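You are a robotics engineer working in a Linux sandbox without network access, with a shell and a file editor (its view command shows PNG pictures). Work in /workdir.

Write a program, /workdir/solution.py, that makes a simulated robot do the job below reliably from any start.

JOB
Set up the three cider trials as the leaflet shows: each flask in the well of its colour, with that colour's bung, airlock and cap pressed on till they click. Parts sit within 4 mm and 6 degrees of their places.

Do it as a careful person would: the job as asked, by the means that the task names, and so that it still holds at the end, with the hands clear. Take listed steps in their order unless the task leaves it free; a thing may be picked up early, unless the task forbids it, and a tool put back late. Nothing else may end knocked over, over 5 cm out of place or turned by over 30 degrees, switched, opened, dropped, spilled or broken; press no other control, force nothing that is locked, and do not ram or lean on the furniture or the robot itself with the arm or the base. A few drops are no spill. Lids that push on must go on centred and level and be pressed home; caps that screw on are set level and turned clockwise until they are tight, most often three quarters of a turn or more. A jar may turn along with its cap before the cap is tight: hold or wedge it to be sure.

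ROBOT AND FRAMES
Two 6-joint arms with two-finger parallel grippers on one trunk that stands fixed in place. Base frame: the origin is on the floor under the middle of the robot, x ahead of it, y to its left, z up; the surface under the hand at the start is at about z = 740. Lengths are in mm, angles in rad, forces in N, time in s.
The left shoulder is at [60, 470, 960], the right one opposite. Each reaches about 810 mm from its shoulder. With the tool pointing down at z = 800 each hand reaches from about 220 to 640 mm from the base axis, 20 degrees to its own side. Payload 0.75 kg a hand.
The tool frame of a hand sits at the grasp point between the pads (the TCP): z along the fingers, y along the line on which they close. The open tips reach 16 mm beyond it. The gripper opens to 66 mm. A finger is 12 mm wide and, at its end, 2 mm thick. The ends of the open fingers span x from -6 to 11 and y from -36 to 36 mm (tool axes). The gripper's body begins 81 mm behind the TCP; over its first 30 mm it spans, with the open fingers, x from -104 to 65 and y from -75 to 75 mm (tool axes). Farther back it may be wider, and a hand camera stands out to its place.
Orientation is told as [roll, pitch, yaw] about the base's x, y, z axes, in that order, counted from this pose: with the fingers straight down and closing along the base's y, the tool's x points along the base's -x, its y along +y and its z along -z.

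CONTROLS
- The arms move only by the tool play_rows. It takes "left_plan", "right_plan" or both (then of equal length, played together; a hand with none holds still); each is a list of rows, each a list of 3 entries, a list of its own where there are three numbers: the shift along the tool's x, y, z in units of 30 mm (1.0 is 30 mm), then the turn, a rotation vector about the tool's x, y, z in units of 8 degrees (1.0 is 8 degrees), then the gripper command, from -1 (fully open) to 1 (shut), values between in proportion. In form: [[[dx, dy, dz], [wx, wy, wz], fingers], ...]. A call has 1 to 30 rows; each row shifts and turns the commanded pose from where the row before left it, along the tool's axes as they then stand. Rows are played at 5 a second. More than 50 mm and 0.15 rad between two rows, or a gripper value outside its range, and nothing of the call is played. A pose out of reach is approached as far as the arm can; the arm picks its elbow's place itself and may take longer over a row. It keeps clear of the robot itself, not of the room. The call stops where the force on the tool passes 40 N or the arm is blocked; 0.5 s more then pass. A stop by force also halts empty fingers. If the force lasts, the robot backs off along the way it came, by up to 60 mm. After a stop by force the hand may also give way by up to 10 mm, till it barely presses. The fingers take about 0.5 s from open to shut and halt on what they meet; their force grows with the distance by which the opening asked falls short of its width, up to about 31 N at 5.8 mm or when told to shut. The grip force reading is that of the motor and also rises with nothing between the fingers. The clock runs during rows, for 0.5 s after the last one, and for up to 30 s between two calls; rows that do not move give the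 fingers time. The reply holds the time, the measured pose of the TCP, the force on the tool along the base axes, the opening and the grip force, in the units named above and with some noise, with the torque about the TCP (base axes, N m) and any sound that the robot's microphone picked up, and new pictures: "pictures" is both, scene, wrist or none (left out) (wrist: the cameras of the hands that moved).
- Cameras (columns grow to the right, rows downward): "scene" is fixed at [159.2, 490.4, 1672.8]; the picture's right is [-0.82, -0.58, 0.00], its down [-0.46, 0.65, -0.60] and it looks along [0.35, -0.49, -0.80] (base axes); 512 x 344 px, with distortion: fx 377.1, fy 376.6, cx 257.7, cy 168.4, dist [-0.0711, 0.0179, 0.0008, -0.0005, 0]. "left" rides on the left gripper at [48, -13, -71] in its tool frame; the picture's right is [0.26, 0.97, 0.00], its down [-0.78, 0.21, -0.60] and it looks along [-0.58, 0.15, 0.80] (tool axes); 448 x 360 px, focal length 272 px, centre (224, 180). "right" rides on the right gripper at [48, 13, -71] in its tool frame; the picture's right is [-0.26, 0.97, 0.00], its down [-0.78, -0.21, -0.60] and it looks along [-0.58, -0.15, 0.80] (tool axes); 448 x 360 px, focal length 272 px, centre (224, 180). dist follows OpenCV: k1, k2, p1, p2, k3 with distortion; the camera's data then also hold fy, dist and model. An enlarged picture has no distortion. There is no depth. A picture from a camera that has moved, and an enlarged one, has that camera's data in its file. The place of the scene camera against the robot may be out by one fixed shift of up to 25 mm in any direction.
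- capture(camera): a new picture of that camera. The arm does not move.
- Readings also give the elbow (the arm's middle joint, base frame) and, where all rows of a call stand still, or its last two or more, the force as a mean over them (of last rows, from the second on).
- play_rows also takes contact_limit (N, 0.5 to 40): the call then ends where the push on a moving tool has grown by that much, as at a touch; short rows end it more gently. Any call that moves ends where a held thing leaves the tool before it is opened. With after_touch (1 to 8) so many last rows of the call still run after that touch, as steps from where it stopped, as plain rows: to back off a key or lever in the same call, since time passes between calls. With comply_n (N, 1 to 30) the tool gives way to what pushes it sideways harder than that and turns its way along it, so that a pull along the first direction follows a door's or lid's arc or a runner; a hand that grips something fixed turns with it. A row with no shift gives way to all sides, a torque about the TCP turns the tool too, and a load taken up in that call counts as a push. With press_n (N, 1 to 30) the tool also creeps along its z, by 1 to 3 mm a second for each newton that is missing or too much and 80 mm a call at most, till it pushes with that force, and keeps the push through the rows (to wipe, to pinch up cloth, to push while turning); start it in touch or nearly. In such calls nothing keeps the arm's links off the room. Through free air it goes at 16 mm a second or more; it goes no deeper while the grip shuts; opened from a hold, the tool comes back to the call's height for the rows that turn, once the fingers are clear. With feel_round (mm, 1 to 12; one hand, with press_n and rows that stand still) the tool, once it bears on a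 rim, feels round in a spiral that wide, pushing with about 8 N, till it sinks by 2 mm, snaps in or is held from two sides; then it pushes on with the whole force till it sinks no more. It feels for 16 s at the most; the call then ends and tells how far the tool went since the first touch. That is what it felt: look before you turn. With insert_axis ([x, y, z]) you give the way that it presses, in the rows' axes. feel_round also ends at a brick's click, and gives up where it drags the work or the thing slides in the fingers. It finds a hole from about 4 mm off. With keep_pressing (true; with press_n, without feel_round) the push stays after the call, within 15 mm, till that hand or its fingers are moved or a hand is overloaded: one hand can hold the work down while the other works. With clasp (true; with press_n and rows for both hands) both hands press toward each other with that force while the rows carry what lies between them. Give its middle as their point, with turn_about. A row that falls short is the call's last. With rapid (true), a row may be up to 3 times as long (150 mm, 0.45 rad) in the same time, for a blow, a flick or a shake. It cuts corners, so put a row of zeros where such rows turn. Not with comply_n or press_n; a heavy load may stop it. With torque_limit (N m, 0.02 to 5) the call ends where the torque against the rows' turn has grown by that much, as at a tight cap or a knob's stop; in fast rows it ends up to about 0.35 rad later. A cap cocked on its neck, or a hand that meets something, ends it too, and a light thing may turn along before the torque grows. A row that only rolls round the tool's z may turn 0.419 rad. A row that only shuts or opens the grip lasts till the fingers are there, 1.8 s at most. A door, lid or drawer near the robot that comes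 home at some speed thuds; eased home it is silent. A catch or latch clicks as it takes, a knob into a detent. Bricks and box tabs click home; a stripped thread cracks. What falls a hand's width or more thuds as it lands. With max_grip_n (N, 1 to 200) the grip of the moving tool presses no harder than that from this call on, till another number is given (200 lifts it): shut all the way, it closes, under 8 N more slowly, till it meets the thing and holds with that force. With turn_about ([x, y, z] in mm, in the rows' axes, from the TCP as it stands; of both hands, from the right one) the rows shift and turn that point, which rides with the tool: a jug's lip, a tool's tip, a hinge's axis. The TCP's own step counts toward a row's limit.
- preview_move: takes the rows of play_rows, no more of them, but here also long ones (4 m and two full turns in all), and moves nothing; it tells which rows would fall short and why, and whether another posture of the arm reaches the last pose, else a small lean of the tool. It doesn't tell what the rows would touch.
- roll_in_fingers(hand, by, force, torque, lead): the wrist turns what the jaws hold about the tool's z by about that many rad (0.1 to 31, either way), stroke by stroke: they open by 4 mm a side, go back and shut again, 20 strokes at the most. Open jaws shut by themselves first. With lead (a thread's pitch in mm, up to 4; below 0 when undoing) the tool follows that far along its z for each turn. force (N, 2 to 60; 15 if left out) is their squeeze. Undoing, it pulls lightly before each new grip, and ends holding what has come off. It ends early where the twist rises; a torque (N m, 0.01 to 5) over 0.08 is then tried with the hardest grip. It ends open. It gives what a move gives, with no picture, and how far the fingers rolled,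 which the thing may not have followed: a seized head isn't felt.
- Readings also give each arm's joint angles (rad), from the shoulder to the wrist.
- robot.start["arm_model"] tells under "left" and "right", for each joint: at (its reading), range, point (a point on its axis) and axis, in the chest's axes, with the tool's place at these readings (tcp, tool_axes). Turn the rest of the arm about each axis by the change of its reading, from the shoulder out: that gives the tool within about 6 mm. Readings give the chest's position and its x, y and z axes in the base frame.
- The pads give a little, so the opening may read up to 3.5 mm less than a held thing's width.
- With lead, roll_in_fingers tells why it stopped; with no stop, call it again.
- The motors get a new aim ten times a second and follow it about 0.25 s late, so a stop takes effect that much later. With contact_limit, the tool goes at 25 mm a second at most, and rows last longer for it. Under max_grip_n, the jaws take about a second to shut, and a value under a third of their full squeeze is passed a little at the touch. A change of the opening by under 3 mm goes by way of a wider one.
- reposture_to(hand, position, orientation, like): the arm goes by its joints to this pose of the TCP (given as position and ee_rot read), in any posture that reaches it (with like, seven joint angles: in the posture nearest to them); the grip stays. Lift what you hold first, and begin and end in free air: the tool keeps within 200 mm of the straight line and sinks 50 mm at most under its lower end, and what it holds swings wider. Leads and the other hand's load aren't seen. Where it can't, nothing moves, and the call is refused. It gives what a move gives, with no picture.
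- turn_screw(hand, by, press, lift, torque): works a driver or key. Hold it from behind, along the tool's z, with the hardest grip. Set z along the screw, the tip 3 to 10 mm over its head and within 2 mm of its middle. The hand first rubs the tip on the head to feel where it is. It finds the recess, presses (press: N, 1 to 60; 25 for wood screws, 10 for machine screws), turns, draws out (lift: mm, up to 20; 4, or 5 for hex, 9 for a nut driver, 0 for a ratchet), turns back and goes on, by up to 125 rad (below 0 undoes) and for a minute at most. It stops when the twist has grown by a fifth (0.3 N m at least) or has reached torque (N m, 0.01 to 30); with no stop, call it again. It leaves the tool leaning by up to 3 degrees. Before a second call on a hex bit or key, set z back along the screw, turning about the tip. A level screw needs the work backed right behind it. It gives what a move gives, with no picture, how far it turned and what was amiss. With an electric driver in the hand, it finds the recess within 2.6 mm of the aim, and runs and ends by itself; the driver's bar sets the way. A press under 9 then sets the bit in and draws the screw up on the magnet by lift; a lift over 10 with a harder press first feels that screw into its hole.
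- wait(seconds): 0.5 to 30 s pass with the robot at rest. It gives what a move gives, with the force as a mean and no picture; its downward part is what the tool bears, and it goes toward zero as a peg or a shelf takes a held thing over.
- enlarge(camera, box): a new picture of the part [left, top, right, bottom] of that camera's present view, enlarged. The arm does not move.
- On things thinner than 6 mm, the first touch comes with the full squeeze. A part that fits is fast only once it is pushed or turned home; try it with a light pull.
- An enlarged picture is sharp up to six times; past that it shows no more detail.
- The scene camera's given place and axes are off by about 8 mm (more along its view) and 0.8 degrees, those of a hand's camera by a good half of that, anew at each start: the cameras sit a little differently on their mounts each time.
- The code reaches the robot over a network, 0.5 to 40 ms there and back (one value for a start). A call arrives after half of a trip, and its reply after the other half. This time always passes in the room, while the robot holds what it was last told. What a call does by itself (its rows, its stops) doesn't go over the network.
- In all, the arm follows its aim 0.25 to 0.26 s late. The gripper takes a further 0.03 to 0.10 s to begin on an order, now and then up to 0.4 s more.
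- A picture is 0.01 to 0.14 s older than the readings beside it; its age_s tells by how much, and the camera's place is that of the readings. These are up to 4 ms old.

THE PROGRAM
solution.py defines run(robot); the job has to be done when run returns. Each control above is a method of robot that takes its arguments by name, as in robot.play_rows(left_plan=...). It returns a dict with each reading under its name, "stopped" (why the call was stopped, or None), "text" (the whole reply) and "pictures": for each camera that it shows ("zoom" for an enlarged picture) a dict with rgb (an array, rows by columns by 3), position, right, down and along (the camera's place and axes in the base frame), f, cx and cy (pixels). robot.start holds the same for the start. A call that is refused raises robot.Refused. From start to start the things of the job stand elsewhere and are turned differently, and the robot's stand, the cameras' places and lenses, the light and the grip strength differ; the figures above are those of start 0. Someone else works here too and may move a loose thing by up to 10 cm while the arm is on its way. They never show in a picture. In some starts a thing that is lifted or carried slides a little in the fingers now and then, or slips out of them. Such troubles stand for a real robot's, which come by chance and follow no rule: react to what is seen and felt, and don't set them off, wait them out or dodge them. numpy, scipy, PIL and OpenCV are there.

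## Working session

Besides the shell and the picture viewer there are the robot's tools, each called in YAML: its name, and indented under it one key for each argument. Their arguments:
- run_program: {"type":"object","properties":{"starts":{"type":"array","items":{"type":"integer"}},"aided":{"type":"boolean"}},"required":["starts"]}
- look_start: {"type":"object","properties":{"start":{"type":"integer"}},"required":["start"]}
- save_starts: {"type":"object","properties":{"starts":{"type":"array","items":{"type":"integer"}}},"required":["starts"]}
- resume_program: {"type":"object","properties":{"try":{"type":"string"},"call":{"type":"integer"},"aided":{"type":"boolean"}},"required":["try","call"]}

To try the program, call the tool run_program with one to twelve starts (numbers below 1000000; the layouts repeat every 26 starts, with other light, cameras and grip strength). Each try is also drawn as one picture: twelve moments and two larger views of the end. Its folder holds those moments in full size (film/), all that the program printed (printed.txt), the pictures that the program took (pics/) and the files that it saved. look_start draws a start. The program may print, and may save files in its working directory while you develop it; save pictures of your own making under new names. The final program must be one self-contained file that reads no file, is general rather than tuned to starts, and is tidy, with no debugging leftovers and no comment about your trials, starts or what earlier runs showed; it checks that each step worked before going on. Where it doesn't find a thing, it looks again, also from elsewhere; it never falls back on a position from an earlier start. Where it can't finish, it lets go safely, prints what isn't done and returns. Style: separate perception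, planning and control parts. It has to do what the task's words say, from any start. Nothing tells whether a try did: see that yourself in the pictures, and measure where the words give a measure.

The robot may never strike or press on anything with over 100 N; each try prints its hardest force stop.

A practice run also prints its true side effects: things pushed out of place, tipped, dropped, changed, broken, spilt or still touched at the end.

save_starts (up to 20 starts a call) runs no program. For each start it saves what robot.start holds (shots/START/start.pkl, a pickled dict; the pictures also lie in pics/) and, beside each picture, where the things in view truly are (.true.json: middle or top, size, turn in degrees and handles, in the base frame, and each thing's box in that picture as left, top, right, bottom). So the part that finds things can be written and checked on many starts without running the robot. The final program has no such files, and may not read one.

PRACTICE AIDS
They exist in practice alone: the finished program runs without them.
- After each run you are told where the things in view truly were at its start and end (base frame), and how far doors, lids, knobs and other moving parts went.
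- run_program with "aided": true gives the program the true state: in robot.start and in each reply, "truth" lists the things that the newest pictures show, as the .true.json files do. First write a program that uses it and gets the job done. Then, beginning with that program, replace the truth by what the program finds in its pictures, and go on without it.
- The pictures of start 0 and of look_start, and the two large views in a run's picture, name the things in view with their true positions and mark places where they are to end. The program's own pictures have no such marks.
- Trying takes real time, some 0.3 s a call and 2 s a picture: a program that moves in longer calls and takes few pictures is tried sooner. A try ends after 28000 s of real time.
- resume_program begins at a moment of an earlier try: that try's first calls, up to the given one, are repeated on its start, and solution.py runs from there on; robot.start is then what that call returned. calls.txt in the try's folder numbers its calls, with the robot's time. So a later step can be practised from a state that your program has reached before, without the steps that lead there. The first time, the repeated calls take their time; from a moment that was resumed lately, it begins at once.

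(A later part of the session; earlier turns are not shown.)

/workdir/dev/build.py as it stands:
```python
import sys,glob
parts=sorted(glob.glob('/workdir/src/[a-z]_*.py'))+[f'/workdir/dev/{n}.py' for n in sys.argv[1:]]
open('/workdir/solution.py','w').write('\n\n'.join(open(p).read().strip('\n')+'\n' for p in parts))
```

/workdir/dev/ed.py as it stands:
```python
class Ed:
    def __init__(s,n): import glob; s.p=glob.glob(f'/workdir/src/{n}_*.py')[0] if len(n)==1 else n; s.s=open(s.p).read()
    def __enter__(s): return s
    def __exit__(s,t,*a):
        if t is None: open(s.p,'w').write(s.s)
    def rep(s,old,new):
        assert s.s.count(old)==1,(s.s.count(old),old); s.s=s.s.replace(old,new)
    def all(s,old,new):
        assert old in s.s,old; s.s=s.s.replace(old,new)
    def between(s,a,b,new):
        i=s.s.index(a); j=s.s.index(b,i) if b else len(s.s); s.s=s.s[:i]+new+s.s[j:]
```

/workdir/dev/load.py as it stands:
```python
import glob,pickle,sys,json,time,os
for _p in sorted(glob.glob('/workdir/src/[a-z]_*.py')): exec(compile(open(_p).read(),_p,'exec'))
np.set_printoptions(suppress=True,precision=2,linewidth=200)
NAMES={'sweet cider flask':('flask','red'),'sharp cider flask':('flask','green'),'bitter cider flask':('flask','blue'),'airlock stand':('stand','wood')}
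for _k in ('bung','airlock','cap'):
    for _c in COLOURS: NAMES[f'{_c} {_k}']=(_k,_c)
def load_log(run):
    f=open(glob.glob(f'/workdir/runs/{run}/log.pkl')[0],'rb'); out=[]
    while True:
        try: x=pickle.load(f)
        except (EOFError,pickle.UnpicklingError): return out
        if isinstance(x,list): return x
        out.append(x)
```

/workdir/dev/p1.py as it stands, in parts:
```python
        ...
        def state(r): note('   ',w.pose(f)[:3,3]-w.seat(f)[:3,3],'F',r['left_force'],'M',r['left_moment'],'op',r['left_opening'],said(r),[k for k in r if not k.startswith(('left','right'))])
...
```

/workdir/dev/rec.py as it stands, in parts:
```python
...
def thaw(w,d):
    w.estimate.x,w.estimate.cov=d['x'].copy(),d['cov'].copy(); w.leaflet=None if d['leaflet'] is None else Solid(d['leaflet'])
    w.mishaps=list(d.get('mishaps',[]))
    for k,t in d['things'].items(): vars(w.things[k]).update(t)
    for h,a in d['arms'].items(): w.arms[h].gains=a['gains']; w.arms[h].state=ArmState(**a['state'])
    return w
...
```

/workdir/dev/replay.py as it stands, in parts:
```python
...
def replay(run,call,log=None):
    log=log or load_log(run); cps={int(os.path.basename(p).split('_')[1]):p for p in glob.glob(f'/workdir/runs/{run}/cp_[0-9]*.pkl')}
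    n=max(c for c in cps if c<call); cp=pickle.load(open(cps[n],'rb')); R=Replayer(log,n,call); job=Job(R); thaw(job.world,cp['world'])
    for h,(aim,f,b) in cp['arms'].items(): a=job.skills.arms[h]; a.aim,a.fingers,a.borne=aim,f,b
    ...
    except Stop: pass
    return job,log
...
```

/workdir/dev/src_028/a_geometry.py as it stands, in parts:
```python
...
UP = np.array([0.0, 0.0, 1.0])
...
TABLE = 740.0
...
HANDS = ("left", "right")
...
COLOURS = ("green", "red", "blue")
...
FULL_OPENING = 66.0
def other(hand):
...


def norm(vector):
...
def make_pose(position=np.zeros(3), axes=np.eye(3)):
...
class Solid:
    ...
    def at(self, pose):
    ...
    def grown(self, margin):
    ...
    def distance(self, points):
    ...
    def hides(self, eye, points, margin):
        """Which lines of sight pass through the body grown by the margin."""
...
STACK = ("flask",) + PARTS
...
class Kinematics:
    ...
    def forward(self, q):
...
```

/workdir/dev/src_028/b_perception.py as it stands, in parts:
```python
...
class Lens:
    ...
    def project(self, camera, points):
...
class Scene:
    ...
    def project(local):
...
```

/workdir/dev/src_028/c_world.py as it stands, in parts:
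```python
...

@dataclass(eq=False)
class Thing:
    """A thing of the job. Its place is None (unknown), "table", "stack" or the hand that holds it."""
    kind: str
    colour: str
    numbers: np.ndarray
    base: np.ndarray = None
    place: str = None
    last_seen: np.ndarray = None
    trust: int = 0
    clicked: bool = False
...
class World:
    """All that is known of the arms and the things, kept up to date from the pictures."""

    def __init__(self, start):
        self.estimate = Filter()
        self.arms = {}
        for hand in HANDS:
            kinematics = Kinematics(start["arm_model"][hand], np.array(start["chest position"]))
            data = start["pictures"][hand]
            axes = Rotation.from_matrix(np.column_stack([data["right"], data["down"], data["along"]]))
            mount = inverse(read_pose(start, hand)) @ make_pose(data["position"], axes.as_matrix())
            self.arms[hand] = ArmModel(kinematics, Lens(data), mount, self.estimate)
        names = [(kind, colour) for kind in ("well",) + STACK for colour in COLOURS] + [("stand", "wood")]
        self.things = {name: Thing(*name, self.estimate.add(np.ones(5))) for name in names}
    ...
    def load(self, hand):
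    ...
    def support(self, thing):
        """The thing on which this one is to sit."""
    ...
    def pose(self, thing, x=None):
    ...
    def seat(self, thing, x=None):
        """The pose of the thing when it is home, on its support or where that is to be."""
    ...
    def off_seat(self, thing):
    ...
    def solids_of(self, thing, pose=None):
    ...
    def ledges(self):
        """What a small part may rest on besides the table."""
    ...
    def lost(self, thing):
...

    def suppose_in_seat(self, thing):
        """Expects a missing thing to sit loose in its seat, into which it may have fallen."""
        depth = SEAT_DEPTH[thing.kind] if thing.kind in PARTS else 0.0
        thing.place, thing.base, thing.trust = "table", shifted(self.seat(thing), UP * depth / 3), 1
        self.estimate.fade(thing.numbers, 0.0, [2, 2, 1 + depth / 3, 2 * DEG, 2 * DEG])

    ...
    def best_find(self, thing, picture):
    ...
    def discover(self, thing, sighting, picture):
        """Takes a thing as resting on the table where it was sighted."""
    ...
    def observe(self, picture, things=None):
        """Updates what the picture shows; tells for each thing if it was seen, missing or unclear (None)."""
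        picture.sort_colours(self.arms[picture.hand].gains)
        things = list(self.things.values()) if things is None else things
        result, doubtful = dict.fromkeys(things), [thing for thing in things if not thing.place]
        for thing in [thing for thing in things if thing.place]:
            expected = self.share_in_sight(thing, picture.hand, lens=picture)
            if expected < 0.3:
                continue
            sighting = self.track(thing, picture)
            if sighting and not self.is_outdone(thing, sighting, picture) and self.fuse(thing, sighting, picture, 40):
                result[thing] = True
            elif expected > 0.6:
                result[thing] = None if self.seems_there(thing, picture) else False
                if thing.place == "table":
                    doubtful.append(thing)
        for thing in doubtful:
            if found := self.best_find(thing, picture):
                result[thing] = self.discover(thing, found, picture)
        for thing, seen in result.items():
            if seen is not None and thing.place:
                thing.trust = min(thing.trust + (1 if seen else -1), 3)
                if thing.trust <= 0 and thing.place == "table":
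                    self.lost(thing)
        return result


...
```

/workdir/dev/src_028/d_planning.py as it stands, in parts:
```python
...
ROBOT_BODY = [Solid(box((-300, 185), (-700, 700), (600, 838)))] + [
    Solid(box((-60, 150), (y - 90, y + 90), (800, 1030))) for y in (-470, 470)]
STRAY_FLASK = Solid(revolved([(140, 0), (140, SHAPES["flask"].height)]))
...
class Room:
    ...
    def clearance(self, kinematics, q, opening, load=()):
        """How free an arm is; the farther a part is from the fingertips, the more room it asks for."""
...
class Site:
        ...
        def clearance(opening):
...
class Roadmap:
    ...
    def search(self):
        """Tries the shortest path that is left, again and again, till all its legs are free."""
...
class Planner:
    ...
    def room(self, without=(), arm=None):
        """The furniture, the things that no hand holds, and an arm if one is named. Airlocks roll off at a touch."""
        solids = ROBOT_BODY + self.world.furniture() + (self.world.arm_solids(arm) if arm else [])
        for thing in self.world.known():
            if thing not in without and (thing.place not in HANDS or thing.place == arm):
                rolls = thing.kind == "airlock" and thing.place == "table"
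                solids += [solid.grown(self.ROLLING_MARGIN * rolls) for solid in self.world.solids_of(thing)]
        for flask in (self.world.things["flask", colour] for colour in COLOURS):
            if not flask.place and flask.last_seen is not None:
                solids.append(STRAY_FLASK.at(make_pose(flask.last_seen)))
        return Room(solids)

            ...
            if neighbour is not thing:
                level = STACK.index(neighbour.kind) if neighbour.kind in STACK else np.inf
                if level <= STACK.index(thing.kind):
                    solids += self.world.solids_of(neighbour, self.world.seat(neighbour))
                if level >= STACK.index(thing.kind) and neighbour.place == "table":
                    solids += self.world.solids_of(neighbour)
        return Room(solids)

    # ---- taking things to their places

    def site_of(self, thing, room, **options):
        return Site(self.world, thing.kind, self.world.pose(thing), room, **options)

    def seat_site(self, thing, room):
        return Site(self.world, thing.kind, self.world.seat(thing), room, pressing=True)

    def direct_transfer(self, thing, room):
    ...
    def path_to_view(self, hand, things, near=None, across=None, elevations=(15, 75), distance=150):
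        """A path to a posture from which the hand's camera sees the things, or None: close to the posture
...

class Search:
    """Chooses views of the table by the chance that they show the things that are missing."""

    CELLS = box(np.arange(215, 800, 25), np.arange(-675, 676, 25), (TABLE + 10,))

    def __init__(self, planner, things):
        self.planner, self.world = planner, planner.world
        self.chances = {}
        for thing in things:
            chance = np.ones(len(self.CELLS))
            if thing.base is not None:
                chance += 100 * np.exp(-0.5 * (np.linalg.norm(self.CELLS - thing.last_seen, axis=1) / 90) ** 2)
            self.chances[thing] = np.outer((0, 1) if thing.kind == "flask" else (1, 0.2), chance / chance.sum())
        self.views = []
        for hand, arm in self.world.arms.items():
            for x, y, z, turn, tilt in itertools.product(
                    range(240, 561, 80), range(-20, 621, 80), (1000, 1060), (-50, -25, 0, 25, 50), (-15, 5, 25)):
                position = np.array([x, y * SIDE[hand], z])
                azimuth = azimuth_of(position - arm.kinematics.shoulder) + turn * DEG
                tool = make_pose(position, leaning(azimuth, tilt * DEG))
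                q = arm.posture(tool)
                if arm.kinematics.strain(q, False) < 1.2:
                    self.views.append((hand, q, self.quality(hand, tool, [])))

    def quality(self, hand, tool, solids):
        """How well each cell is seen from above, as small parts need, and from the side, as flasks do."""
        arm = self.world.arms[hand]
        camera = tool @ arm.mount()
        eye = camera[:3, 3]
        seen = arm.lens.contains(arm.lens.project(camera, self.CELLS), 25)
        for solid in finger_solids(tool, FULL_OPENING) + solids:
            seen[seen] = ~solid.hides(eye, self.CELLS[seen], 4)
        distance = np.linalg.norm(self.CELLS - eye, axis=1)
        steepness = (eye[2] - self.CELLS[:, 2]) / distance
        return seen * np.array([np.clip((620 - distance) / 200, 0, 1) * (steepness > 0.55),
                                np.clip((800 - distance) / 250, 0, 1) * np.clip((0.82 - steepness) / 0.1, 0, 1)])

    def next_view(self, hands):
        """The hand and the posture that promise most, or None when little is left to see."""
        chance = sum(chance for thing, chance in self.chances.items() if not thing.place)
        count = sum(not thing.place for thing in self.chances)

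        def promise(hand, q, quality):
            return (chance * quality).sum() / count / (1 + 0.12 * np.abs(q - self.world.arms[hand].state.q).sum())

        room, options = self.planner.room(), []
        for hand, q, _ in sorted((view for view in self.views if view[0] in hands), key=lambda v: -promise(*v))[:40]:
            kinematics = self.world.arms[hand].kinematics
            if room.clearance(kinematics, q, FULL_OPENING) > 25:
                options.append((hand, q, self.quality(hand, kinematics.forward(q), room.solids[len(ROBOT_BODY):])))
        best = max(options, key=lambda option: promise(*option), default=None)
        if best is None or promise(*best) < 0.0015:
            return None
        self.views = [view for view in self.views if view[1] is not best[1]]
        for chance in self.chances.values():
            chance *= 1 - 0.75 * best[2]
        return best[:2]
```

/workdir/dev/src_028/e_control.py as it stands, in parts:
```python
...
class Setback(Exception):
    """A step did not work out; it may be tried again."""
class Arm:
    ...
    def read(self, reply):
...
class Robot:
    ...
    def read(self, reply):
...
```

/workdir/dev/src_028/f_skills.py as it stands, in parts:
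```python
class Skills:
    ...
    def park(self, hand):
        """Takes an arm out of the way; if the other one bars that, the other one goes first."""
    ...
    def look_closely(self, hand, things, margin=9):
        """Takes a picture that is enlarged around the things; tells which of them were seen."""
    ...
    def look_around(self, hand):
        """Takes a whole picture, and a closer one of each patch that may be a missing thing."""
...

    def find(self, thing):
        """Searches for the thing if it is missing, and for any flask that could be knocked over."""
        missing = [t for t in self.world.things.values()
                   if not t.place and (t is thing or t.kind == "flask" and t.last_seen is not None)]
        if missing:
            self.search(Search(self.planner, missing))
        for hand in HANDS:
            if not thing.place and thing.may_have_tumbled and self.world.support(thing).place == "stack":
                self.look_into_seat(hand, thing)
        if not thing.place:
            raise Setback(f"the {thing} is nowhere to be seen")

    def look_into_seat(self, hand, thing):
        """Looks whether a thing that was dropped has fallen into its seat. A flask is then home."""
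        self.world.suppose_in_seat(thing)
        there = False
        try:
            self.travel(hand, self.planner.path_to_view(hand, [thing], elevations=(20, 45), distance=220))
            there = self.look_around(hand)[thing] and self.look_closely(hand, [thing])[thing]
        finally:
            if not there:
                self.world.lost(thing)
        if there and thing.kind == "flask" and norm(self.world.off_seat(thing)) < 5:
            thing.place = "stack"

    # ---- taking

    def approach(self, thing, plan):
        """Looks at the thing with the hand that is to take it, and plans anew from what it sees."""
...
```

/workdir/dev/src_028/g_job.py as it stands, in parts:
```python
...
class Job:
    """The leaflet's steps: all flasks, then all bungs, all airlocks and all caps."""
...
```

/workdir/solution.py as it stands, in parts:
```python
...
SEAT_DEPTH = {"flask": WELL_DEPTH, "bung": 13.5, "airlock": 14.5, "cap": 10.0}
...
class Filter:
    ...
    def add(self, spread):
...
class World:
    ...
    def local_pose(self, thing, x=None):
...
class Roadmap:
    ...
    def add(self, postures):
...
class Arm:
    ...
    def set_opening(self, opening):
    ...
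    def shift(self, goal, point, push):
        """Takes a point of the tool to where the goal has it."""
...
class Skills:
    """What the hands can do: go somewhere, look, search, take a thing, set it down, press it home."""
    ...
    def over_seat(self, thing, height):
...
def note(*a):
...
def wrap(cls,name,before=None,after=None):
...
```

```bash
cd /workdir; python - <<'E'
exec(open('/workdir/dev/ed.py').read())
with Ed('c') as e:
    e.rep("""            if found := self.best_find(thing, picture):
                result[thing] = self.discover(thing, found, picture)
""","""            found = self.best_find(thing, picture)
            well_known = thing.place and thing.trust > 1
            if found and not (well_known and norm((found.pose - self.pose(thing))[:3, 3]) > self.NEARBY):
                result[thing] = self.discover(thing, found, picture)
""")
    e.rep('''    """All that is known of the arms and the things, kept up to date from the pictures."""

''','''    """All that is known of the arms and the things, kept up to date from the pictures."""

    NEARBY = 140.0

''')
    e.rep("""    def suppose_in_seat(self, thing):
        \"\"\"Expects a missing thing to sit loose in its seat, into which it may have fallen.\"\"\"
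""","""    def may_be_in_seat(self, thing):
        \"\"\"Whether a thing is missing and was lost so near its seat that it may have fallen into that.\"\"\"
        return (thing.kind in STACK and not thing.place and thing.may_have_tumbled
                and self.support(thing).place == "stack"
                and norm(thing.last_seen[:2] - self.seat(thing)[:2, 3]) < 80)

    def suppose_in_seat(self, thing):
        \"\"\"Expects a missing thing to sit loose in its seat.\"\"\"
""")
with Ed('d') as e:
    e.rep("""        for flask in (self.world.things["flask", colour] for colour in COLOURS):
            if not flask.place and flask.last_seen is not None:
                solids.append(STRAY_FLASK.at(make_pose(flask.last_seen)))
""","""        for thing in self.world.things.values():
            if thing.kind == "flask" and not thing.place and thing.may_have_tumbled:
                solids.append(STRAY_FLASK.at(make_pose(thing.last_seen)))
            elif self.world.may_be_in_seat(thing):
                solids += [solid.grown(5) for solid in self.world.solids_of(thing, self.world.seat(thing))]
""")
    e.between("    def next_view(self, hands):",None,'''    def next_view(self, hands):
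        """The hand and the posture that promise most, or None when little is left to see."""
        missing = [chance for thing, chance in self.chances.items() if not thing.place]
        chance, room, best = np.mean(missing, axis=0), self.planner.room(), None

        def promise(view):
            travel = np.abs(view.q - self.world.arms[view.hand].state.q).sum()
            return (chance * view.quality).sum() / (1 + 0.12 * travel)

        # A view can only get worse by what stands in the room, so only the most hopeful need a closer check.
        for view in sorted((view for view in self.views if view.hand in hands), key=promise, reverse=True):
            if promise(view) <= (promise(best) if best else self.LEAST_PROMISE):
                break
            kinematics = self.world.arms[view.hand].kinematics
            free = room.clearance(kinematics, view.q, FULL_OPENING) > 25
            view.quality = free * self.quality(view.hand, kinematics.forward(view.q), room.solids[len(ROBOT_BODY):])
            if promise(view) > (promise(best) if best else self.LEAST_PROMISE):
                best = view
        if best is None:
            return None
        self.views.remove(best)
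        for chance in self.chances.values():
            chance *= 1 - 0.75 * best.quality
        return best.hand, best.q
''')
    e.rep("self.views.append((hand, q, self.quality(hand, tool, [])))","self.views.append(View(hand, q, self.quality(hand, tool, [])))")
    e.rep('''class Search:
''','''@dataclass(eq=False)
class View:
    """A posture from which to look at the table, and how well it shows each cell of that."""
    hand: str
    q: np.ndarray
    quality: np.ndarray


class Search:
''')
    e.rep("""(TABLE + 10,))

""","""(TABLE + 10,))
    LEAST_PROMISE = 0.0012

""")
with Ed('f') as e:
    e.between("    def find(self, thing):","    # ---- taking",'''    def find(self, thing):
        """Searches for the thing if it is missing, and for any flask that could be knocked over."""
        for hand in HANDS:
            if self.world.may_be_in_seat(thing):
                self.look_into_seat(hand, thing)
        missing = [t for t in self.world.things.values()
                   if not t.place and (t is thing or t.kind == "flask" and t.may_have_tumbled)]
        if missing:
            self.search(Search(self.planner, missing))
        if not thing.place:
            raise Setback(f"the {thing} is nowhere to be seen")

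    def look_into_seat(self, hand, thing):
        """Looks whether a thing that was dropped has fallen into its seat. A flask is then home."""
        self.park(other(hand))
        self.world.suppose_in_seat(thing)
        there = False
        try:
            if path := self.planner.path_to_view(hand, [thing], elevations=(20, 40), distance=260):
                self.travel(hand, path)
                there = self.look_around(hand)[thing] and self.look_closely(hand, [thing])[thing]
        finally:
            if not there:
                self.world.lost(thing)
        if there and thing.kind == "flask" and norm(self.world.off_seat(thing)) < 5:
            thing.place = "stack"

''')
E
cat > dev/s1.py <<'E'
exec(open('/workdir/dev/replay.py').read())
import time
np.set_printoptions(suppress=True,precision=2,linewidth=200)
cp=pickle.load(open('runs/028_start65/cp_505_green_airlock.pkl','rb'))
class R: start=cp['start']; Refused=Exception
job=Job(R); w=thaw(job.world,cp['world']); th=w.things['airlock','green']
t=time.time(); s=Search(job.planner,[th]); print(len(s.views),time.time()-t); i=np.linalg.norm(s.CELLS-[258,182,750],axis=1).argmin(); c0=s.chances[th][0].copy()
n=0
while v:=s.next_view(HANDS):
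    n+=1; w.arms[v[0]].state.q=v[1]; print(n,v[0],w.arms[v[0]].kinematics.forward(v[1])[:3,3].round(),'%.2f'%(s.chances[th][0,i]/c0[i]),'%.1f'%(time.time()-t))
r=(s.chances[th][0]/c0).reshape(24,55)
for row in r[::-1]: print(''.join(str(min(int(v*10),9)) for v in row[::-1]))
E
python dev/s1.py
```

```text
2158 1.4507825374603271
1 left [ 320.  -20. 1000.] 1.00 2.8
2 right [ 400. -300. 1000.] 1.00 3.5
3 right [ 480. -380. 1000.] 1.00 3.9
4 left [ 320.   60. 1000.] 1.00 4.1
5 right [ 560. -380. 1000.] 1.00 4.4
6 right [ 240. -460. 1000.] 1.00 4.6
7 left [ 400.  380. 1060.] 1.00 4.8
8 right [ 240. -380. 1000.] 1.00 4.9
9 left [ 480.  220. 1000.] 1.00 4.9
10 left [ 400.  380. 1000.] 1.00 5.0
11 right [ 400. -540. 1000.] 1.00 5.0
12 left [ 240.  220. 1000.] 0.25 5.2
13 left [ 560.  140. 1000.] 0.25 5.2
14 left [ 480.  460. 1000.] 0.25 5.2
15 right [ 320. -220. 1000.] 0.19 5.3
16 left [ 320.  460. 1000.] 0.19 5.4
17 right [ 560. -460. 1000.] 0.19 5.4
18 right [ 240. -540. 1000.] 0.19 5.4
19 left [ 240.  220. 1000.] 0.05 5.5
20 left [ 560.  300. 1000.] 0.05 5.6
21 left [ 480.   60. 1000.] 0.05 5.6
22 right [ 320.   20. 1000.] 0.01 5.8
23 left [ 480.  620. 1000.] 0.01 5.8
24 right [ 560. -460. 1000.] 0.01 5.8
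25 left [ 240.  -20. 1000.] 0.01 5.9
26 left [ 240.  380. 1000.] 0.00 5.9
27 right [ 480. -540. 1000.] 0.00 6.0
28 right [ 240. -460. 1000.] 0.00 6.1
29 left [ 320.  380. 1000.] 0.00 6.2
3222222222211022022210011122229999999999999999991231119
2221111111110011022000011112221310999999999999991210026
1111100000000011000000001111102000000000000999990200016
1100000000000011000000000110000000000000000000000000011
1000000000000000100000000100000000000000000000000000111
1100000000000000000099999999000000000000000000000000000
1000000000000000000099999999000000000000000000000000000
1000000000000000000000000010069999999999990000000000000
1100000000000000000000000000099999999999990000000000000
1000000000000000000000000000099999999999990000000000001
2000000000000000000000000000099999999999990000000000011
0000000000000000000000000000099999999999990000000000011
0000000000000000900000000000099999999999990000000000001
0000000000000009900000000000000000000000000000000000000
0000000000000000000000000000090000900000000000000000003
0000000000000000000090000000990000990000000000000000002
0000000000000000000099000000990000000000000000000000000
0000000000000000000099100000990090000000000000000000000
1000000000000000000009000000000099000000000000000000000
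0000000000000000000000000000000000000000000000000000000
0000000000000000000000000000000000000000000000000000002
0000000000000000000000000000000000000000000000000000000
2000000000000000000001000100000000000000000000000000000
2000022222000000000000000000000000000000000000000022002
```

```bash
cd /workdir; python - <<'E'
exec(open('/workdir/dev/ed.py').read())
with Ed('d') as e:
    e.rep("""        self.chances = {}
        for thing in things:""","""        self.cells, self.chances = self.CELLS.copy(), {}
        for ledge in self.world.ledges():
            self.cells[ledge.distance(self.CELLS - 5 * UP) < 0, 2] = ledge.top + 10
        for thing in things:""")
    e.rep("""            chance = np.ones(len(self.CELLS))
            if thing.base is not None:
                chance += 100 * np.exp(-0.5 * (np.linalg.norm(self.CELLS - thing.last_seen, axis=1) / 90) ** 2)""",
"""            chance = np.ones(len(self.cells))
            if thing.may_have_tumbled:
                chance += 100 * np.exp(-0.5 * (np.linalg.norm(self.cells - thing.last_seen, axis=1) / 90) ** 2)""")
    e.rep("arm.lens.project(camera, self.CELLS), 25)","arm.lens.project(camera, self.cells), 25)")
    e.rep("solid.hides(eye, self.CELLS[seen], 4)","solid.hides(eye, self.cells[seen], 4)")
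    e.rep("""np.linalg.norm(self.CELLS - eye, axis=1)
        steepness = (eye[2] - self.CELLS[:, 2])""","""np.linalg.norm(self.cells - eye, axis=1)
        steepness = (eye[2] - self.cells[:, 2])""")
E
python dev/s1.py | tail -26; python - <<'E'
import pickle
for r in ('028_start68','028_start65'):
    print(pickle.load(open(f'/workdir/runs/{r}/log.pkl','rb'))[2]['left_position'])
E
```

```text
32 right [ 400.   20. 1000.] 0.01 6.1
33 right [ 320. -140. 1000.] 0.01 6.2
3112111111000000001110001111119999999999999999991133777
2111111100000000000000000000000000999999999999990022633
1101100000000000000000000000000000000000000999990002222
0000000000000000000000000000000000000000000010000001111
1000000000000001100000000000000000000000000010000000001
0000000000000000000090000009000000000000000000000000000
0000000000001000000090000009000000000000000000000000000
2000000000000000000000000000039999999999990000000000000
2110000000000000000000000000001300090009000000000000000
1110000000000000000000000000099990999099900000000000012
2000000000000000000000000000099990999099900000000000012
1200000000000000000000000000009900999009900000000000011
1100000000000002900000000000000000000000990000000000111
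1010000000000009900000000000000000000000000000000000011
1000000000000000000000000000090000900000000000000000001
1000000000000000000290000000990000990000000000001000000
1100000000000000000299000000990000000000000000001000000
1100000000000000000099000000990090000000000000000000000
1110000000000000000029000000000099000000000000000000000
1110000000000000000000000000000000000000000000000000000
1110000000000000000000000000000000000000000000000000001
0000000000000000000000000000000000000000000000000000011
0000000000000000000000000010000000000000000000000000111
0000022222222222110000000220000000000000000000002222112
[339.9, 96.4, 999.3]
[337.6, 103.1, 1011.4]
```

```bash
cd /workdir; cat > dev/seat.py <<'E'
_press=Skills.press; DONE=set()
def _p(s,t):
    p=np.array(REC.start['left_position'])
    if t.kind in DONE or t.kind=='airlock' or t.colour!='green' or norm(p-[339.9,96.4,999.3])>1: return _press(s,t)
    DONE.add(t.kind); arm=s.arms[t.place]; arm.shift(s.over_seat(t,SEAT_DEPTH[t.kind]-1),s.world.local_pose(t)[:3,3],0)
    s.world.lost(t); arm.borne=0.0; arm.set_opening(54); note('DROPPED IN SEAT',t); raise Setback('dropped in seat')
Skills.press=_p
wrap(Skills,'look_into_seat',None,lambda s,r,h,t:note('look_into_seat',h,t,t.place,s.world.off_seat(t)))
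E
python dev/build.py rec full seat; cp -r src dev/src_029; python -m pyflakes solution.py 2>/dev/null | head; du -sh runs; df -h . | tail -1
```

```text
7.1G	runs
/dev/vda        252G  8.9G   73G  11% /
```

run_program:
  starts: [68,73,94,91,80,81,82,83,84,85,86,87]
  aided: true

```text
start 68: the program ran to its end; ended at 963 s after 644 calls; force stops 0; side effects: none; picture: runs/029_start68/film.png
truly, at the start (base frame, mm): sweet cider flask middle [304.0, -305.0, 805.0], turned 58.0 degrees; sharp cider flask middle [665.0, -594.0, 805.0], turned 86.0 degrees; bitter cider flask middle [410.0, -510.0, 805.0], turned 0.0 degrees; red bung middle [455.0, 233.0, 754.0], turned 163.0 degrees; red airlock middle [694.0, 100.0, 756.0], turned -22.0 degrees; red cap middle [380.0, -42.0, 748.0], turned 118.0 degrees; green bung middle [529.0, -13.0, 754.0], turned 28.0 degrees; green airlock middle [382.0, 59.0, 756.0], turned -12.0 degrees; green cap middle [320.0, -139.0, 748.0], turned -176.0 degrees; blue bung middle [294.0, 98.0, 754.0], turned 104.0 degrees; blue airlock middle [596.0, -56.0, 756.0], turned 152.0 degrees; blue cap middle [577.0, -193.0, 748.0], turned -97.0 degrees; airlock stand middle [595.0, 85.0, 750.0], turned -90.0 degrees; cider trial leaflet middle [716.0, -263.0, 873.0], turned -90.0 degrees
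truly, at the end (base frame, mm): sweet cider flask middle [495.0, -91.0, 815.0], turned -105.0 degrees; sharp cider flask middle [495.0, -201.0, 815.0], turned 133.0 degrees; bitter cider flask middle [495.0, -311.0, 815.0], turned 30.0 degrees; green bung middle [495.0, -201.0, 881.0], turned -41.0 degrees; green airlock middle [495.0, -201.0, 919.0], turned 121.0 degrees; green cap middle [495.0, -201.0, 955.0], turned 172.0 degrees; blue bung middle [495.0, -311.0, 881.0], turned 54.0 degrees; blue airlock middle [495.0, -311.0, 919.0], turned 83.0 degrees; blue cap middle [495.0, -311.0, 955.0], turned -86.0 degrees
The three trials are set up.
1620s 645 calls; relay bc | relay gb | relay ba | relay ra | 149:dropped in seat | 183:the right hand does not get where it is sent | relay rf | 287:dropped in seat | 530:dropped in seat

start 73: the program ran to its end; ended at 873 s after 582 calls; force stops 0; side effects: none; picture: runs/029_start73/film.png
truly, at the start (base frame, mm): sweet cider flask middle [558.0, -350.0, 805.0], turned -26.0 degrees; sharp cider flask middle [298.0, -50.0, 805.0], turned 21.0 degrees; bitter cider flask middle [607.0, -216.0, 805.0], turned 109.0 degrees; red bung middle [329.0, 85.0, 754.0], turned -24.0 degrees; red airlock middle [355.0, 114.0, 756.0], turned 71.0 degrees; red cap middle [483.0, 296.0, 748.0], turned 19.0 degrees; green bung middle [692.0, 429.0, 754.0], turned 107.0 degrees; green airlock middle [372.0, 298.0, 756.0], turned -106.0 degrees; green cap middle [703.0, 322.0, 748.0], turned 32.0 degrees; blue bung middle [522.0, 414.0, 754.0], turned 6.0 degrees; blue airlock middle [494.0, 512.0, 756.0], turned 12.0 degrees; blue cap middle [637.0, 77.0, 748.0], turned -80.0 degrees; airlock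 stand middle [595.0, 285.0, 750.0], turned -90.0 degrees
truly, at the end (base frame, mm): sweet cider flask middle [495.0, 109.0, 815.0], turned 53.0 degrees; sharp cider flask middle [494.0, 0.0, 815.0], turned 32.0 degrees; bitter cider flask middle [494.0, -109.0, 815.0], turned 121.0 degrees; red bung middle [495.0, 109.0, 881.0], turned 41.0 degrees; red airlock middle [495.0, 109.0, 919.0], turned -77.0 degrees; red cap middle [495.0, 109.0, 955.0], turned 1.0 degrees; green bung middle [494.0, 0.0, 881.0], turned 61.0 degrees; green airlock middle [494.0, 0.0, 919.0], turned 39.0 degrees; green cap middle [494.0, 0.0, 955.0], turned 2.0 degrees; blue bung middle [494.0, -109.0, 881.0], turned -177.0 degrees; blue airlock middle [494.0, -109.0, 919.0], turned 51.0 degrees; blue cap middle [494.0, -109.0, 955.0], turned 139.0 degrees
The three trials are set up.
1460s 583 calls; relay ga | relay bc | 143:the red flask slipped out of the fingers | relay rf | 172:the red flask is not where it was

start 94: the program ran to its end; ended at 895 s after 578 calls; force stops 0; side effects: none; picture: runs/029_start94/film.png
truly, at the start (base frame, mm): sweet cider flask middle [304.0, -305.0, 805.0], turned 58.0 degrees; sharp cider flask middle [665.0, -594.0, 805.0], turned 86.0 degrees; bitter cider flask middle [410.0, -510.0, 805.0], turned 0.0 degrees; red bung middle [455.0, 233.0, 754.0], turned 163.0 degrees; red airlock middle [694.0, 100.0, 756.0], turned -22.0 degrees; red cap middle [380.0, -42.0, 748.0], turned 118.0 degrees; green bung middle [529.0, -13.0, 754.0], turned 28.0 degrees; green airlock middle [382.0, 59.0, 756.0], turned -12.0 degrees; green cap middle [320.0, -139.0, 748.0], turned -176.0 degrees; blue bung middle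 [294.0, 98.0, 754.0], turned 104.0 degrees; blue airlock middle [596.0, -56.0, 756.0], turned 152.0 degrees; blue cap middle [577.0, -193.0, 748.0], turned -97.0 degrees; cider trial leaflet middle [716.0, -263.0, 873.0], turned -90.0 degrees; airlock stand middle [595.0, 85.0, 750.0], turned -90.0 degrees
truly, at the end (base frame, mm): sweet cider flask middle [493.0, -90.0, 815.0], turned 65.0 degrees; sharp cider flask middle [495.0, -199.0, 815.0], turned 133.0 degrees; bitter cider flask middle [494.0, -310.0, 815.0], turned 29.0 degrees; red bung middle [493.0, -90.0, 881.0], turned 22.0 degrees; red cap middle [493.0, -90.0, 955.0], turned 106.0 degrees; green bung middle [495.0, -199.0, 881.0], turned 36.0 degrees; green airlock middle [495.0, -199.0, 919.0], turned 154.0 degrees; green cap middle [495.0, -199.0, 955.0], turned 163.0 degrees; blue bung middle [494.0, -310.0, 881.0], turned 59.0 degrees; blue airlock middle [494.0, -310.0, 919.0], turned 54.0 degrees; blue cap middle [494.0, -310.0, 955.0], turned 6.0 degrees
The three trials are set up.
1481s 579 calls; 47:the fingers shut to 0 mm and not on the blue  | relay ba | relay bc | relay gb | relay ra | relay ga

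start 91: the program ran to its end; ended at 888 s after 578 calls; force stops 0; side effects: none; picture: runs/029_start91/film.png
truly, at the start (base frame, mm): sweet cider flask middle [413.0, -323.0, 805.0], turned 39.0 degrees; sharp cider flask middle [451.0, -552.0, 805.0], turned 89.0 degrees; bitter cider flask middle [556.0, -499.0, 805.0], turned -76.0 degrees; red bung middle [533.0, 110.0, 754.0], turned 128.0 degrees; red airlock middle [327.0, 72.0, 756.0], turned -146.0 degrees; red cap middle [476.0, 277.0, 748.0], turned 37.0 degrees; green bung middle [652.0, -138.0, 754.0], turned 64.0 degrees; green airlock middle [622.0, 243.0, 756.0], turned -48.0 degrees; green cap middle [417.0, -186.0, 748.0], turned -118.0 degrees; blue bung middle [449.0, 59.0, 754.0], turned -179.0 degrees; blue airlock middle [400.0, -43.0, 756.0], turned 71.0 degrees; blue cap middle [347.0, -133.0, 748.0], turned 168.0 degrees; cider trial leaflet middle [847.0, -305.0, 873.0], turned -99.0 degrees
truly, at the end (base frame, mm): sweet cider flask middle [545.0, -89.0, 815.0], turned -129.0 degrees; sharp cider flask middle [545.0, -199.0, 815.0], turned 130.0 degrees; bitter cider flask middle [545.0, -310.0, 815.0], turned -56.0 degrees; red bung middle [545.0, -89.0, 881.0], turned -173.0 degrees; red airlock middle [545.0, -89.0, 919.0], turned 24.0 degrees; red cap middle [545.0, -89.0, 955.0], turned -111.0 degrees; green bung middle [545.0, -199.0, 881.0], turned -135.0 degrees; green airlock middle [545.0, -199.0, 919.0], turned 142.0 degrees; green cap middle [545.0, -199.0, 955.0], turned -124.0 degrees; blue bung middle [545.0, -310.0, 881.0], turned 147.0 degrees; blue airlock middle [545.0, -310.0, 919.0], turned -8.0 degrees; blue cap middle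 [545.0, -310.0, 955.0], turned 145.0 degrees
The three trials are set up.
1453s 579 calls; relay ga | relay gb | 165:the red flask slipped out of the fingers | 213:the blue flask slipped out of the fingers

start 80: the program ran to its end; ended at 704 s after 483 calls; force stops 0; side effects: none; picture: runs/029_start80/film.png
truly, at the start (base frame, mm): sweet cider flask middle [611.0, -418.0, 805.0], turned -111.0 degrees; sharp cider flask middle [453.0, -497.0, 805.0], turned 85.0 degrees; bitter cider flask middle [590.0, -212.0, 805.0], turned 69.0 degrees; red bung middle [494.0, 375.0, 754.0], turned -76.0 degrees; red airlock middle [616.0, 33.0, 756.0], turned -3.0 degrees; red cap middle [536.0, 318.0, 748.0], turned 177.0 degrees; green bung middle [396.0, 301.0, 754.0], turned -103.0 degrees; green airlock middle [502.0, 131.0, 756.0], turned -119.0 degrees; green cap middle [282.0, -15.0, 748.0], turned 177.0 degrees; blue bung middle [381.0, -16.0, 754.0], turned -138.0 degrees; blue airlock middle [614.0, -100.0, 756.0], turned 27.0 degrees; blue cap middle [378.0, -169.0, 748.0], turned -91.0 degrees; airlock stand middle [595.0, 185.0, 750.0], turned -90.0 degrees
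truly, at the end (base frame, mm): sharp cider flask middle [494.0, -101.0, 815.0], turned 133.0 degrees; bitter cider flask middle [495.0, -209.0, 815.0], turned 73.0 degrees; green bung middle [494.0, -101.0, 881.0], turned 21.0 degrees; green airlock middle [494.0, -101.0, 919.0], turned 47.0 degrees; green cap middle [494.0, -101.0, 955.0], turned 136.0 degrees; blue bung middle [495.0, -209.0, 881.0], turned -163.0 degrees; blue airlock middle [495.0, -209.0, 919.0], turned 17.0 degrees; blue cap middle [495.0, -209.0, 955.0], turned -104.0 degrees
The three trials are set up.
1147s 484 calls; relay ra | relay ba

start 81: the program ran to its end; ended at 1018 s after 688 calls; force stops 0; side effects: none; picture: runs/029_start81/film.png
truly, at the start (base frame, mm): sweet cider flask middle [430.0, -223.0, 805.0], turned -102.0 degrees; sharp cider flask middle [570.0, -335.0, 805.0], turned -142.0 degrees; bitter cider flask middle [549.0, -156.0, 805.0], turned 27.0 degrees; red bung middle [314.0, 177.0, 754.0], turned 159.0 degrees; red airlock middle [315.0, 383.0, 756.0], turned 101.0 degrees; red cap middle [431.0, 572.0, 748.0], turned -124.0 degrees; green bung middle [752.0, 340.0, 754.0], turned -101.0 degrees; green airlock middle [617.0, 90.0, 756.0], turned 67.0 degrees; green cap middle [295.0, 281.0, 748.0], turned -60.0 degrees; blue bung middle [380.0, 463.0, 754.0], turned -92.0 degrees; blue airlock middle [501.0, 376.0, 756.0], turned 165.0 degrees; blue cap middle [340.0, 104.0, 748.0], turned 166.0 degrees; airlock stand middle [595.0, 385.0, 750.0], turned -90.0 degrees
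truly, at the end (base frame, mm): sweet cider flask middle [495.0, 209.0, 815.0], turned -51.0 degrees; sharp cider flask middle [495.0, 99.0, 815.0], turned -75.0 degrees; bitter cider flask middle [494.0, -10.0, 815.0], turned 40.0 degrees; red bung middle [495.0, 209.0, 881.0], turned 179.0 degrees; red airlock middle [495.0, 209.0, 919.0], turned 48.0 degrees; red cap middle [495.0, 209.0, 955.0], turned -174.0 degrees; green bung middle [495.0, 99.0, 881.0], turned 130.0 degrees; green airlock middle [495.0, 99.0, 919.0], turned 94.0 degrees; green cap middle [495.0, 99.0, 955.0], turned -116.0 degrees; blue bung middle [494.0, -10.0, 881.0], turned 57.0 degrees; blue airlock middle [494.0, -10.0, 919.0], turned 46.0 degrees; blue cap middle [494.0, -10.0, 955.0], turned 146.0 degrees; airlock stand middle [595.0, 385.0, 750.0], turned -90.0 degrees
The three trials are set up.
1636s 689 calls; relay ga | relay gb | relay gf | 146:the red flask slipped out of the fingers | relay rf | 399:noclick red airlock | 462:the green cap slipped out of the fingers | 496:noclick green cap | 512:noclick green cap | 527:noclick green cap | 528:the green cap does not go home | relay gc | relay gc | relay gc

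start 82: the program ran to its end; ended at 878 s after 577 calls; force stops 0; side effects: none; picture: runs/029_start82/film.png
truly, at the start (base frame, mm): sweet cider flask middle [349.0, -163.0, 805.0], turned -90.0 degrees; sharp cider flask middle [613.0, -277.0, 805.0], turned 81.0 degrees; bitter cider flask middle [400.0, -296.0, 805.0], turned 174.0 degrees; red bung middle [655.0, 227.0, 754.0], turned 122.0 degrees; red airlock middle [418.0, 286.0, 756.0], turned 101.0 degrees; red cap middle [455.0, 357.0, 748.0], turned -143.0 degrees; green bung middle [292.0, 31.0, 754.0], turned -62.0 degrees; green airlock middle [636.0, 424.0, 756.0], turned -10.0 degrees; green cap middle [534.0, 441.0, 748.0], turned -113.0 degrees; blue bung middle [321.0, 97.0, 754.0], turned -52.0 degrees; blue airlock middle [603.0, 340.0, 776.0], turned -141.0 degrees; blue cap middle [381.0, 82.0, 748.0], turned -88.0 degrees; airlock stand middle [586.0, 281.0, 750.0], turned -90.0 degrees
truly, at the end (base frame, mm): sweet cider flask middle [494.0, 110.0, 815.0], turned -56.0 degrees; sharp cider flask middle [494.0, -1.0, 815.0], turned 105.0 degrees; bitter cider flask middle [494.0, -111.0, 815.0], turned -174.0 degrees; red bung middle [494.0, 110.0, 881.0], turned 102.0 degrees; red airlock middle [494.0, 110.0, 919.0], turned 128.0 degrees; red cap middle [494.0, 110.0, 955.0], turned -171.0 degrees; green bung middle [494.0, -1.0, 881.0], turned -85.0 degrees; green airlock middle [494.0, -1.0, 919.0], turned 51.0 degrees; green cap middle [494.0, -1.0, 955.0], turned 44.0 degrees; blue bung middle [494.0, -111.0, 881.0], turned -63.0 degrees; blue airlock middle [494.0, -111.0, 919.0], turned 45.0 degrees; blue cap middle [494.0, -111.0, 955.0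], turned -108.0 degrees
The three trials are set up.
1476s 578 calls; relay ga | 161:the red flask is not where it was | relay rf

start 83: the program ran to its end; ended at 842 s after 583 calls; force stops 0; side effects: none; picture: runs/029_start83/film.png
truly, at the start (base frame, mm): sweet cider flask middle [463.0, -381.0, 805.0], turned 67.0 degrees; sharp cider flask middle [629.0, -411.0, 805.0], turned -160.0 degrees; bitter cider flask middle [590.0, -198.0, 805.0], turned -146.0 degrees; red bung middle [514.0, 130.0, 754.0], turned -106.0 degrees; red airlock middle [608.0, 42.0, 756.0], turned -65.0 degrees; red cap middle [241.0, -60.0, 748.0], turned 26.0 degrees; green bung middle [635.0, 313.0, 754.0], turned -108.0 degrees; green airlock middle [446.0, 107.0, 756.0], turned 21.0 degrees; green cap middle [612.0, -88.0, 748.0], turned 23.0 degrees; blue bung middle [382.0, 226.0, 754.0], turned -79.0 degrees; blue airlock middle [465.0, 210.0, 756.0], turned -175.0 degrees; blue cap middle [672.0, 179.0, 748.0], turned -177.0 degrees; airlock stand middle [595.0, 185.0, 750.0], turned -90.0 degrees
truly, at the end (base frame, mm): sweet cider flask middle [495.0, 11.0, 815.0], turned -96.0 degrees; bitter cider flask middle [494.0, -210.0, 815.0], turned -138.0 degrees; green bung middle [494.0, -100.0, 881.0], turned -113.0 degrees; green airlock middle [494.0, -100.0, 919.0], turned -9.0 degrees; green cap middle [494.0, -100.0, 955.0], turned 84.0 degrees; blue bung middle [494.0, -210.0, 881.0], turned -127.0 degrees; blue airlock middle [494.0, -210.0, 919.0], turned 108.0 degrees; blue cap middle [494.0, -210.0, 955.0], turned 133.0 degrees
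The three trials are set up.
1410s 584 calls; relay bb | relay ba | relay bc | relay ga | relay gc | relay ra

start 84: the program ran to its end; ended at 820 s after 582 calls; force stops 0; side effects: none; picture: runs/029_start84/film.png
truly, at the start (base frame, mm): sweet cider flask middle [485.0, -373.0, 805.0], turned 107.0 degrees; sharp cider flask middle [649.0, -330.0, 805.0], turned 22.0 degrees; bitter cider flask middle [403.0, -116.0, 805.0], turned 129.0 degrees; red bung middle [426.0, -10.0, 754.0], turned 8.0 degrees; red airlock middle [552.0, 201.0, 756.0], turned 39.0 degrees; red cap middle [536.0, 258.0, 748.0], turned -11.0 degrees; green bung middle [456.0, 216.0, 754.0], turned 2.0 degrees; green airlock middle [668.0, -44.0, 756.0], turned -61.0 degrees; green cap middle [474.0, 369.0, 748.0], turned -97.0 degrees; blue bung middle [334.0, 15.0, 754.0], turned -76.0 degrees; blue airlock middle [368.0, 252.0, 756.0], turned -67.0 degrees; blue cap middle [660.0, 422.0, 748.0], turned 43.0 degrees; airlock stand middle [645.0, 235.0, 750.0], turned -90.0 degrees
truly, at the end (base frame, mm): sweet cider flask middle [545.0, 61.0, 815.0], turned -180.0 degrees; sharp cider flask middle [544.0, -49.0, 815.0], turned 52.0 degrees; bitter cider flask middle [544.0, -161.0, 815.0], turned 113.0 degrees; red bung middle [545.0, 61.0, 881.0], turned 21.0 degrees; red airlock middle [545.0, 61.0, 919.0], turned -90.0 degrees; red cap middle [545.0, 61.0, 955.0], turned -4.0 degrees; green bung middle [544.0, -49.0, 881.0], turned 131.0 degrees; green airlock middle [544.0, -49.0, 919.0], turned 108.0 degrees; green cap middle [544.0, -49.0, 955.0], turned 33.0 degrees; blue bung middle [544.0, -161.0, 881.0], turned -106.0 degrees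; blue airlock middle [544.0, -161.0, 919.0], turned 116.0 degrees; blue cap middle [544.0, -161.0, 955.0], turned -44.0 degrees
The three trials are set up.
1389s 583 calls; relay bc | relay ba | relay ga | 128:noclick green flask | relay rf | 274:noclick green bung

start 85: the program ran to its end; ended at 946 s after 595 calls; force stops 0; side effects: none; picture: runs/029_start85/film.png
truly, at the start (base frame, mm): sweet cider flask middle [375.0, -391.0, 805.0], turned 94.0 degrees; sharp cider flask middle [574.0, -529.0, 805.0], turned -79.0 degrees; bitter cider flask middle [580.0, -366.0, 805.0], turned -140.0 degrees; red bung middle [463.0, 144.0, 754.0], turned -26.0 degrees; red airlock middle [625.0, -13.0, 756.0], turned 121.0 degrees; red cap middle [480.0, 371.0, 748.0], turned 175.0 degrees; green bung middle [282.0, 91.0, 754.0], turned -9.0 degrees; green airlock middle [575.0, 81.0, 756.0], turned -90.0 degrees; green cap middle [690.0, 167.0, 748.0], turned 94.0 degrees; blue bung middle [527.0, 308.0, 754.0], turned -154.0 degrees; blue airlock middle [728.0, 307.0, 756.0], turned 25.0 degrees; blue cap middle [391.0, -132.0, 748.0], turned -130.0 degrees; airlock stand middle [595.0, 185.0, 750.0], turned -90.0 degrees
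truly, at the end (base frame, mm): sweet cider flask middle [496.0, 10.0, 815.0], turned -33.0 degrees; sharp cider flask middle [495.0, -100.0, 815.0], turned -31.0 degrees; bitter cider flask middle [495.0, -209.0, 815.0], turned -117.0 degrees; red airlock middle [496.0, 10.0, 919.0], turned 17.0 degrees; red cap middle [496.0, 10.0, 955.0], turned -167.0 degrees; green airlock middle [495.0, -100.0, 919.0], turned 80.0 degrees; green cap middle [495.0, -100.0, 955.0], turned -154.0 degrees; blue bung middle [495.0, -209.0, 881.0], turned 138.0 degrees; blue airlock middle [495.0, -209.0, 919.0], turned 88.0 degrees; blue cap middle [495.0, -209.0, 955.0], turned -147.0 degrees
The three trials are set up.
1578s 596 calls; relay bb | relay ba | relay ra | relay ga | relay gc

start 86: the program ran to its end; ended at 748 s after 533 calls; force stops 0; side effects: none; picture: runs/029_start86/film.png
truly, at the start (base frame, mm): sweet cider flask middle [408.0, -212.0, 805.0], turned 17.0 degrees; sharp cider flask middle [379.0, -49.0, 805.0], turned -144.0 degrees; bitter cider flask middle [659.0, 43.0, 805.0], turned -177.0 degrees; red bung middle [391.0, 399.0, 754.0], turned 87.0 degrees; red airlock middle [534.0, 498.0, 756.0], turned -31.0 degrees; red cap middle [597.0, 616.0, 748.0], turned 119.0 degrees; green bung middle [617.0, 184.0, 754.0], turned -109.0 degrees; green airlock middle [288.0, 435.0, 756.0], turned -168.0 degrees; green cap middle [420.0, 185.0, 748.0], turned 112.0 degrees; blue bung middle [712.0, 219.0, 754.0], turned -86.0 degrees; blue airlock middle [743.0, 498.0, 756.0], turned 56.0 degrees; blue cap middle [511.0, 398.0, 748.0], turned -91.0 degrees
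truly, at the end (base frame, mm): sweet cider flask middle [544.0, 259.0, 815.0], turned 91.0 degrees; sharp cider flask middle [545.0, 151.0, 815.0], turned -122.0 degrees; bitter cider flask middle [544.0, 40.0, 815.0], turned -178.0 degrees; red bung middle [544.0, 259.0, 881.0], turned 74.0 degrees; red airlock middle [544.0, 259.0, 919.0], turned 74.0 degrees; red cap middle [544.0, 259.0, 955.0], turned 83.0 degrees; green bung middle [545.0, 151.0, 881.0], turned -145.0 degrees; green airlock middle [545.0, 151.0, 919.0], turned 57.0 degrees; green cap middle [545.0, 151.0, 955.0], turned 117.0 degrees; blue bung middle [544.0, 40.0, 881.0], turned -99.0 degrees; blue airlock middle [544.0, 40.0, 919.0], turned 125.0 degrees; blue cap middle [544.0, 40.0, 955.0], turned 31.0 degrees; airlock stand middle [645.0, 435.0, 750.0], turned -90.0 degrees
The three trials are set up.
1302s 534 calls; relay ba | relay gb | relay rf | 334:noclick green airlock

start 87: the program ran to its end; ended at 922 s after 587 calls; force stops 0; side effects: none; picture: runs/029_start87/film.png
truly, at the start (base frame, mm): sweet cider flask middle [480.0, -355.0, 805.0], turned 90.0 degrees; sharp cider flask middle [674.0, -285.0, 805.0], turned -146.0 degrees; bitter cider flask middle [304.0, -97.0, 805.0], turned 132.0 degrees; red bung middle [589.0, 140.0, 754.0], turned -23.0 degrees; red airlock middle [584.0, 30.0, 756.0], turned -41.0 degrees; red cap middle [508.0, 325.0, 748.0], turned 140.0 degrees; green bung middle [393.0, 434.0, 754.0], turned 56.0 degrees; green airlock middle [392.0, 101.0, 756.0], turned 47.0 degrees; green cap middle [350.0, 23.0, 748.0], turned -70.0 degrees; blue bung middle [347.0, 280.0, 754.0], turned 53.0 degrees; blue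 airlock middle [641.0, 25.0, 756.0], turned -14.0 degrees; blue cap middle [570.0, 69.0, 748.0], turned 89.0 degrees
truly, at the end (base frame, mm): sweet cider flask middle [494.0, 110.0, 815.0], turned 154.0 degrees; sharp cider flask middle [495.0, 0.0, 815.0], turned -110.0 degrees; bitter cider flask middle [494.0, -110.0, 815.0], turned 108.0 degrees; red bung middle [494.0, 110.0, 881.0], turned 17.0 degrees; red airlock middle [494.0, 110.0, 919.0], turned -175.0 degrees; red cap middle [494.0, 110.0, 955.0], turned 124.0 degrees; green bung middle [495.0, 0.0, 881.0], turned -151.0 degrees; green airlock middle [495.0, 0.0, 919.0], turned 144.0 degrees; green cap middle [495.0, 0.0, 955.0], turned -102.0 degrees; blue bung middle [494.0, -110.0, 881.0], turned -125.0 degrees; blue airlock middle [494.0, -110.0, 919.0], turned -11.0 degrees; blue cap middle [494.0, -110.0, 955.0], turned -80.0 degrees
The three trials are set up.
1590s 588 calls; relay ga | relay ra | relay bc | relay ba | 168:the red flask is not where it was | relay rf
```

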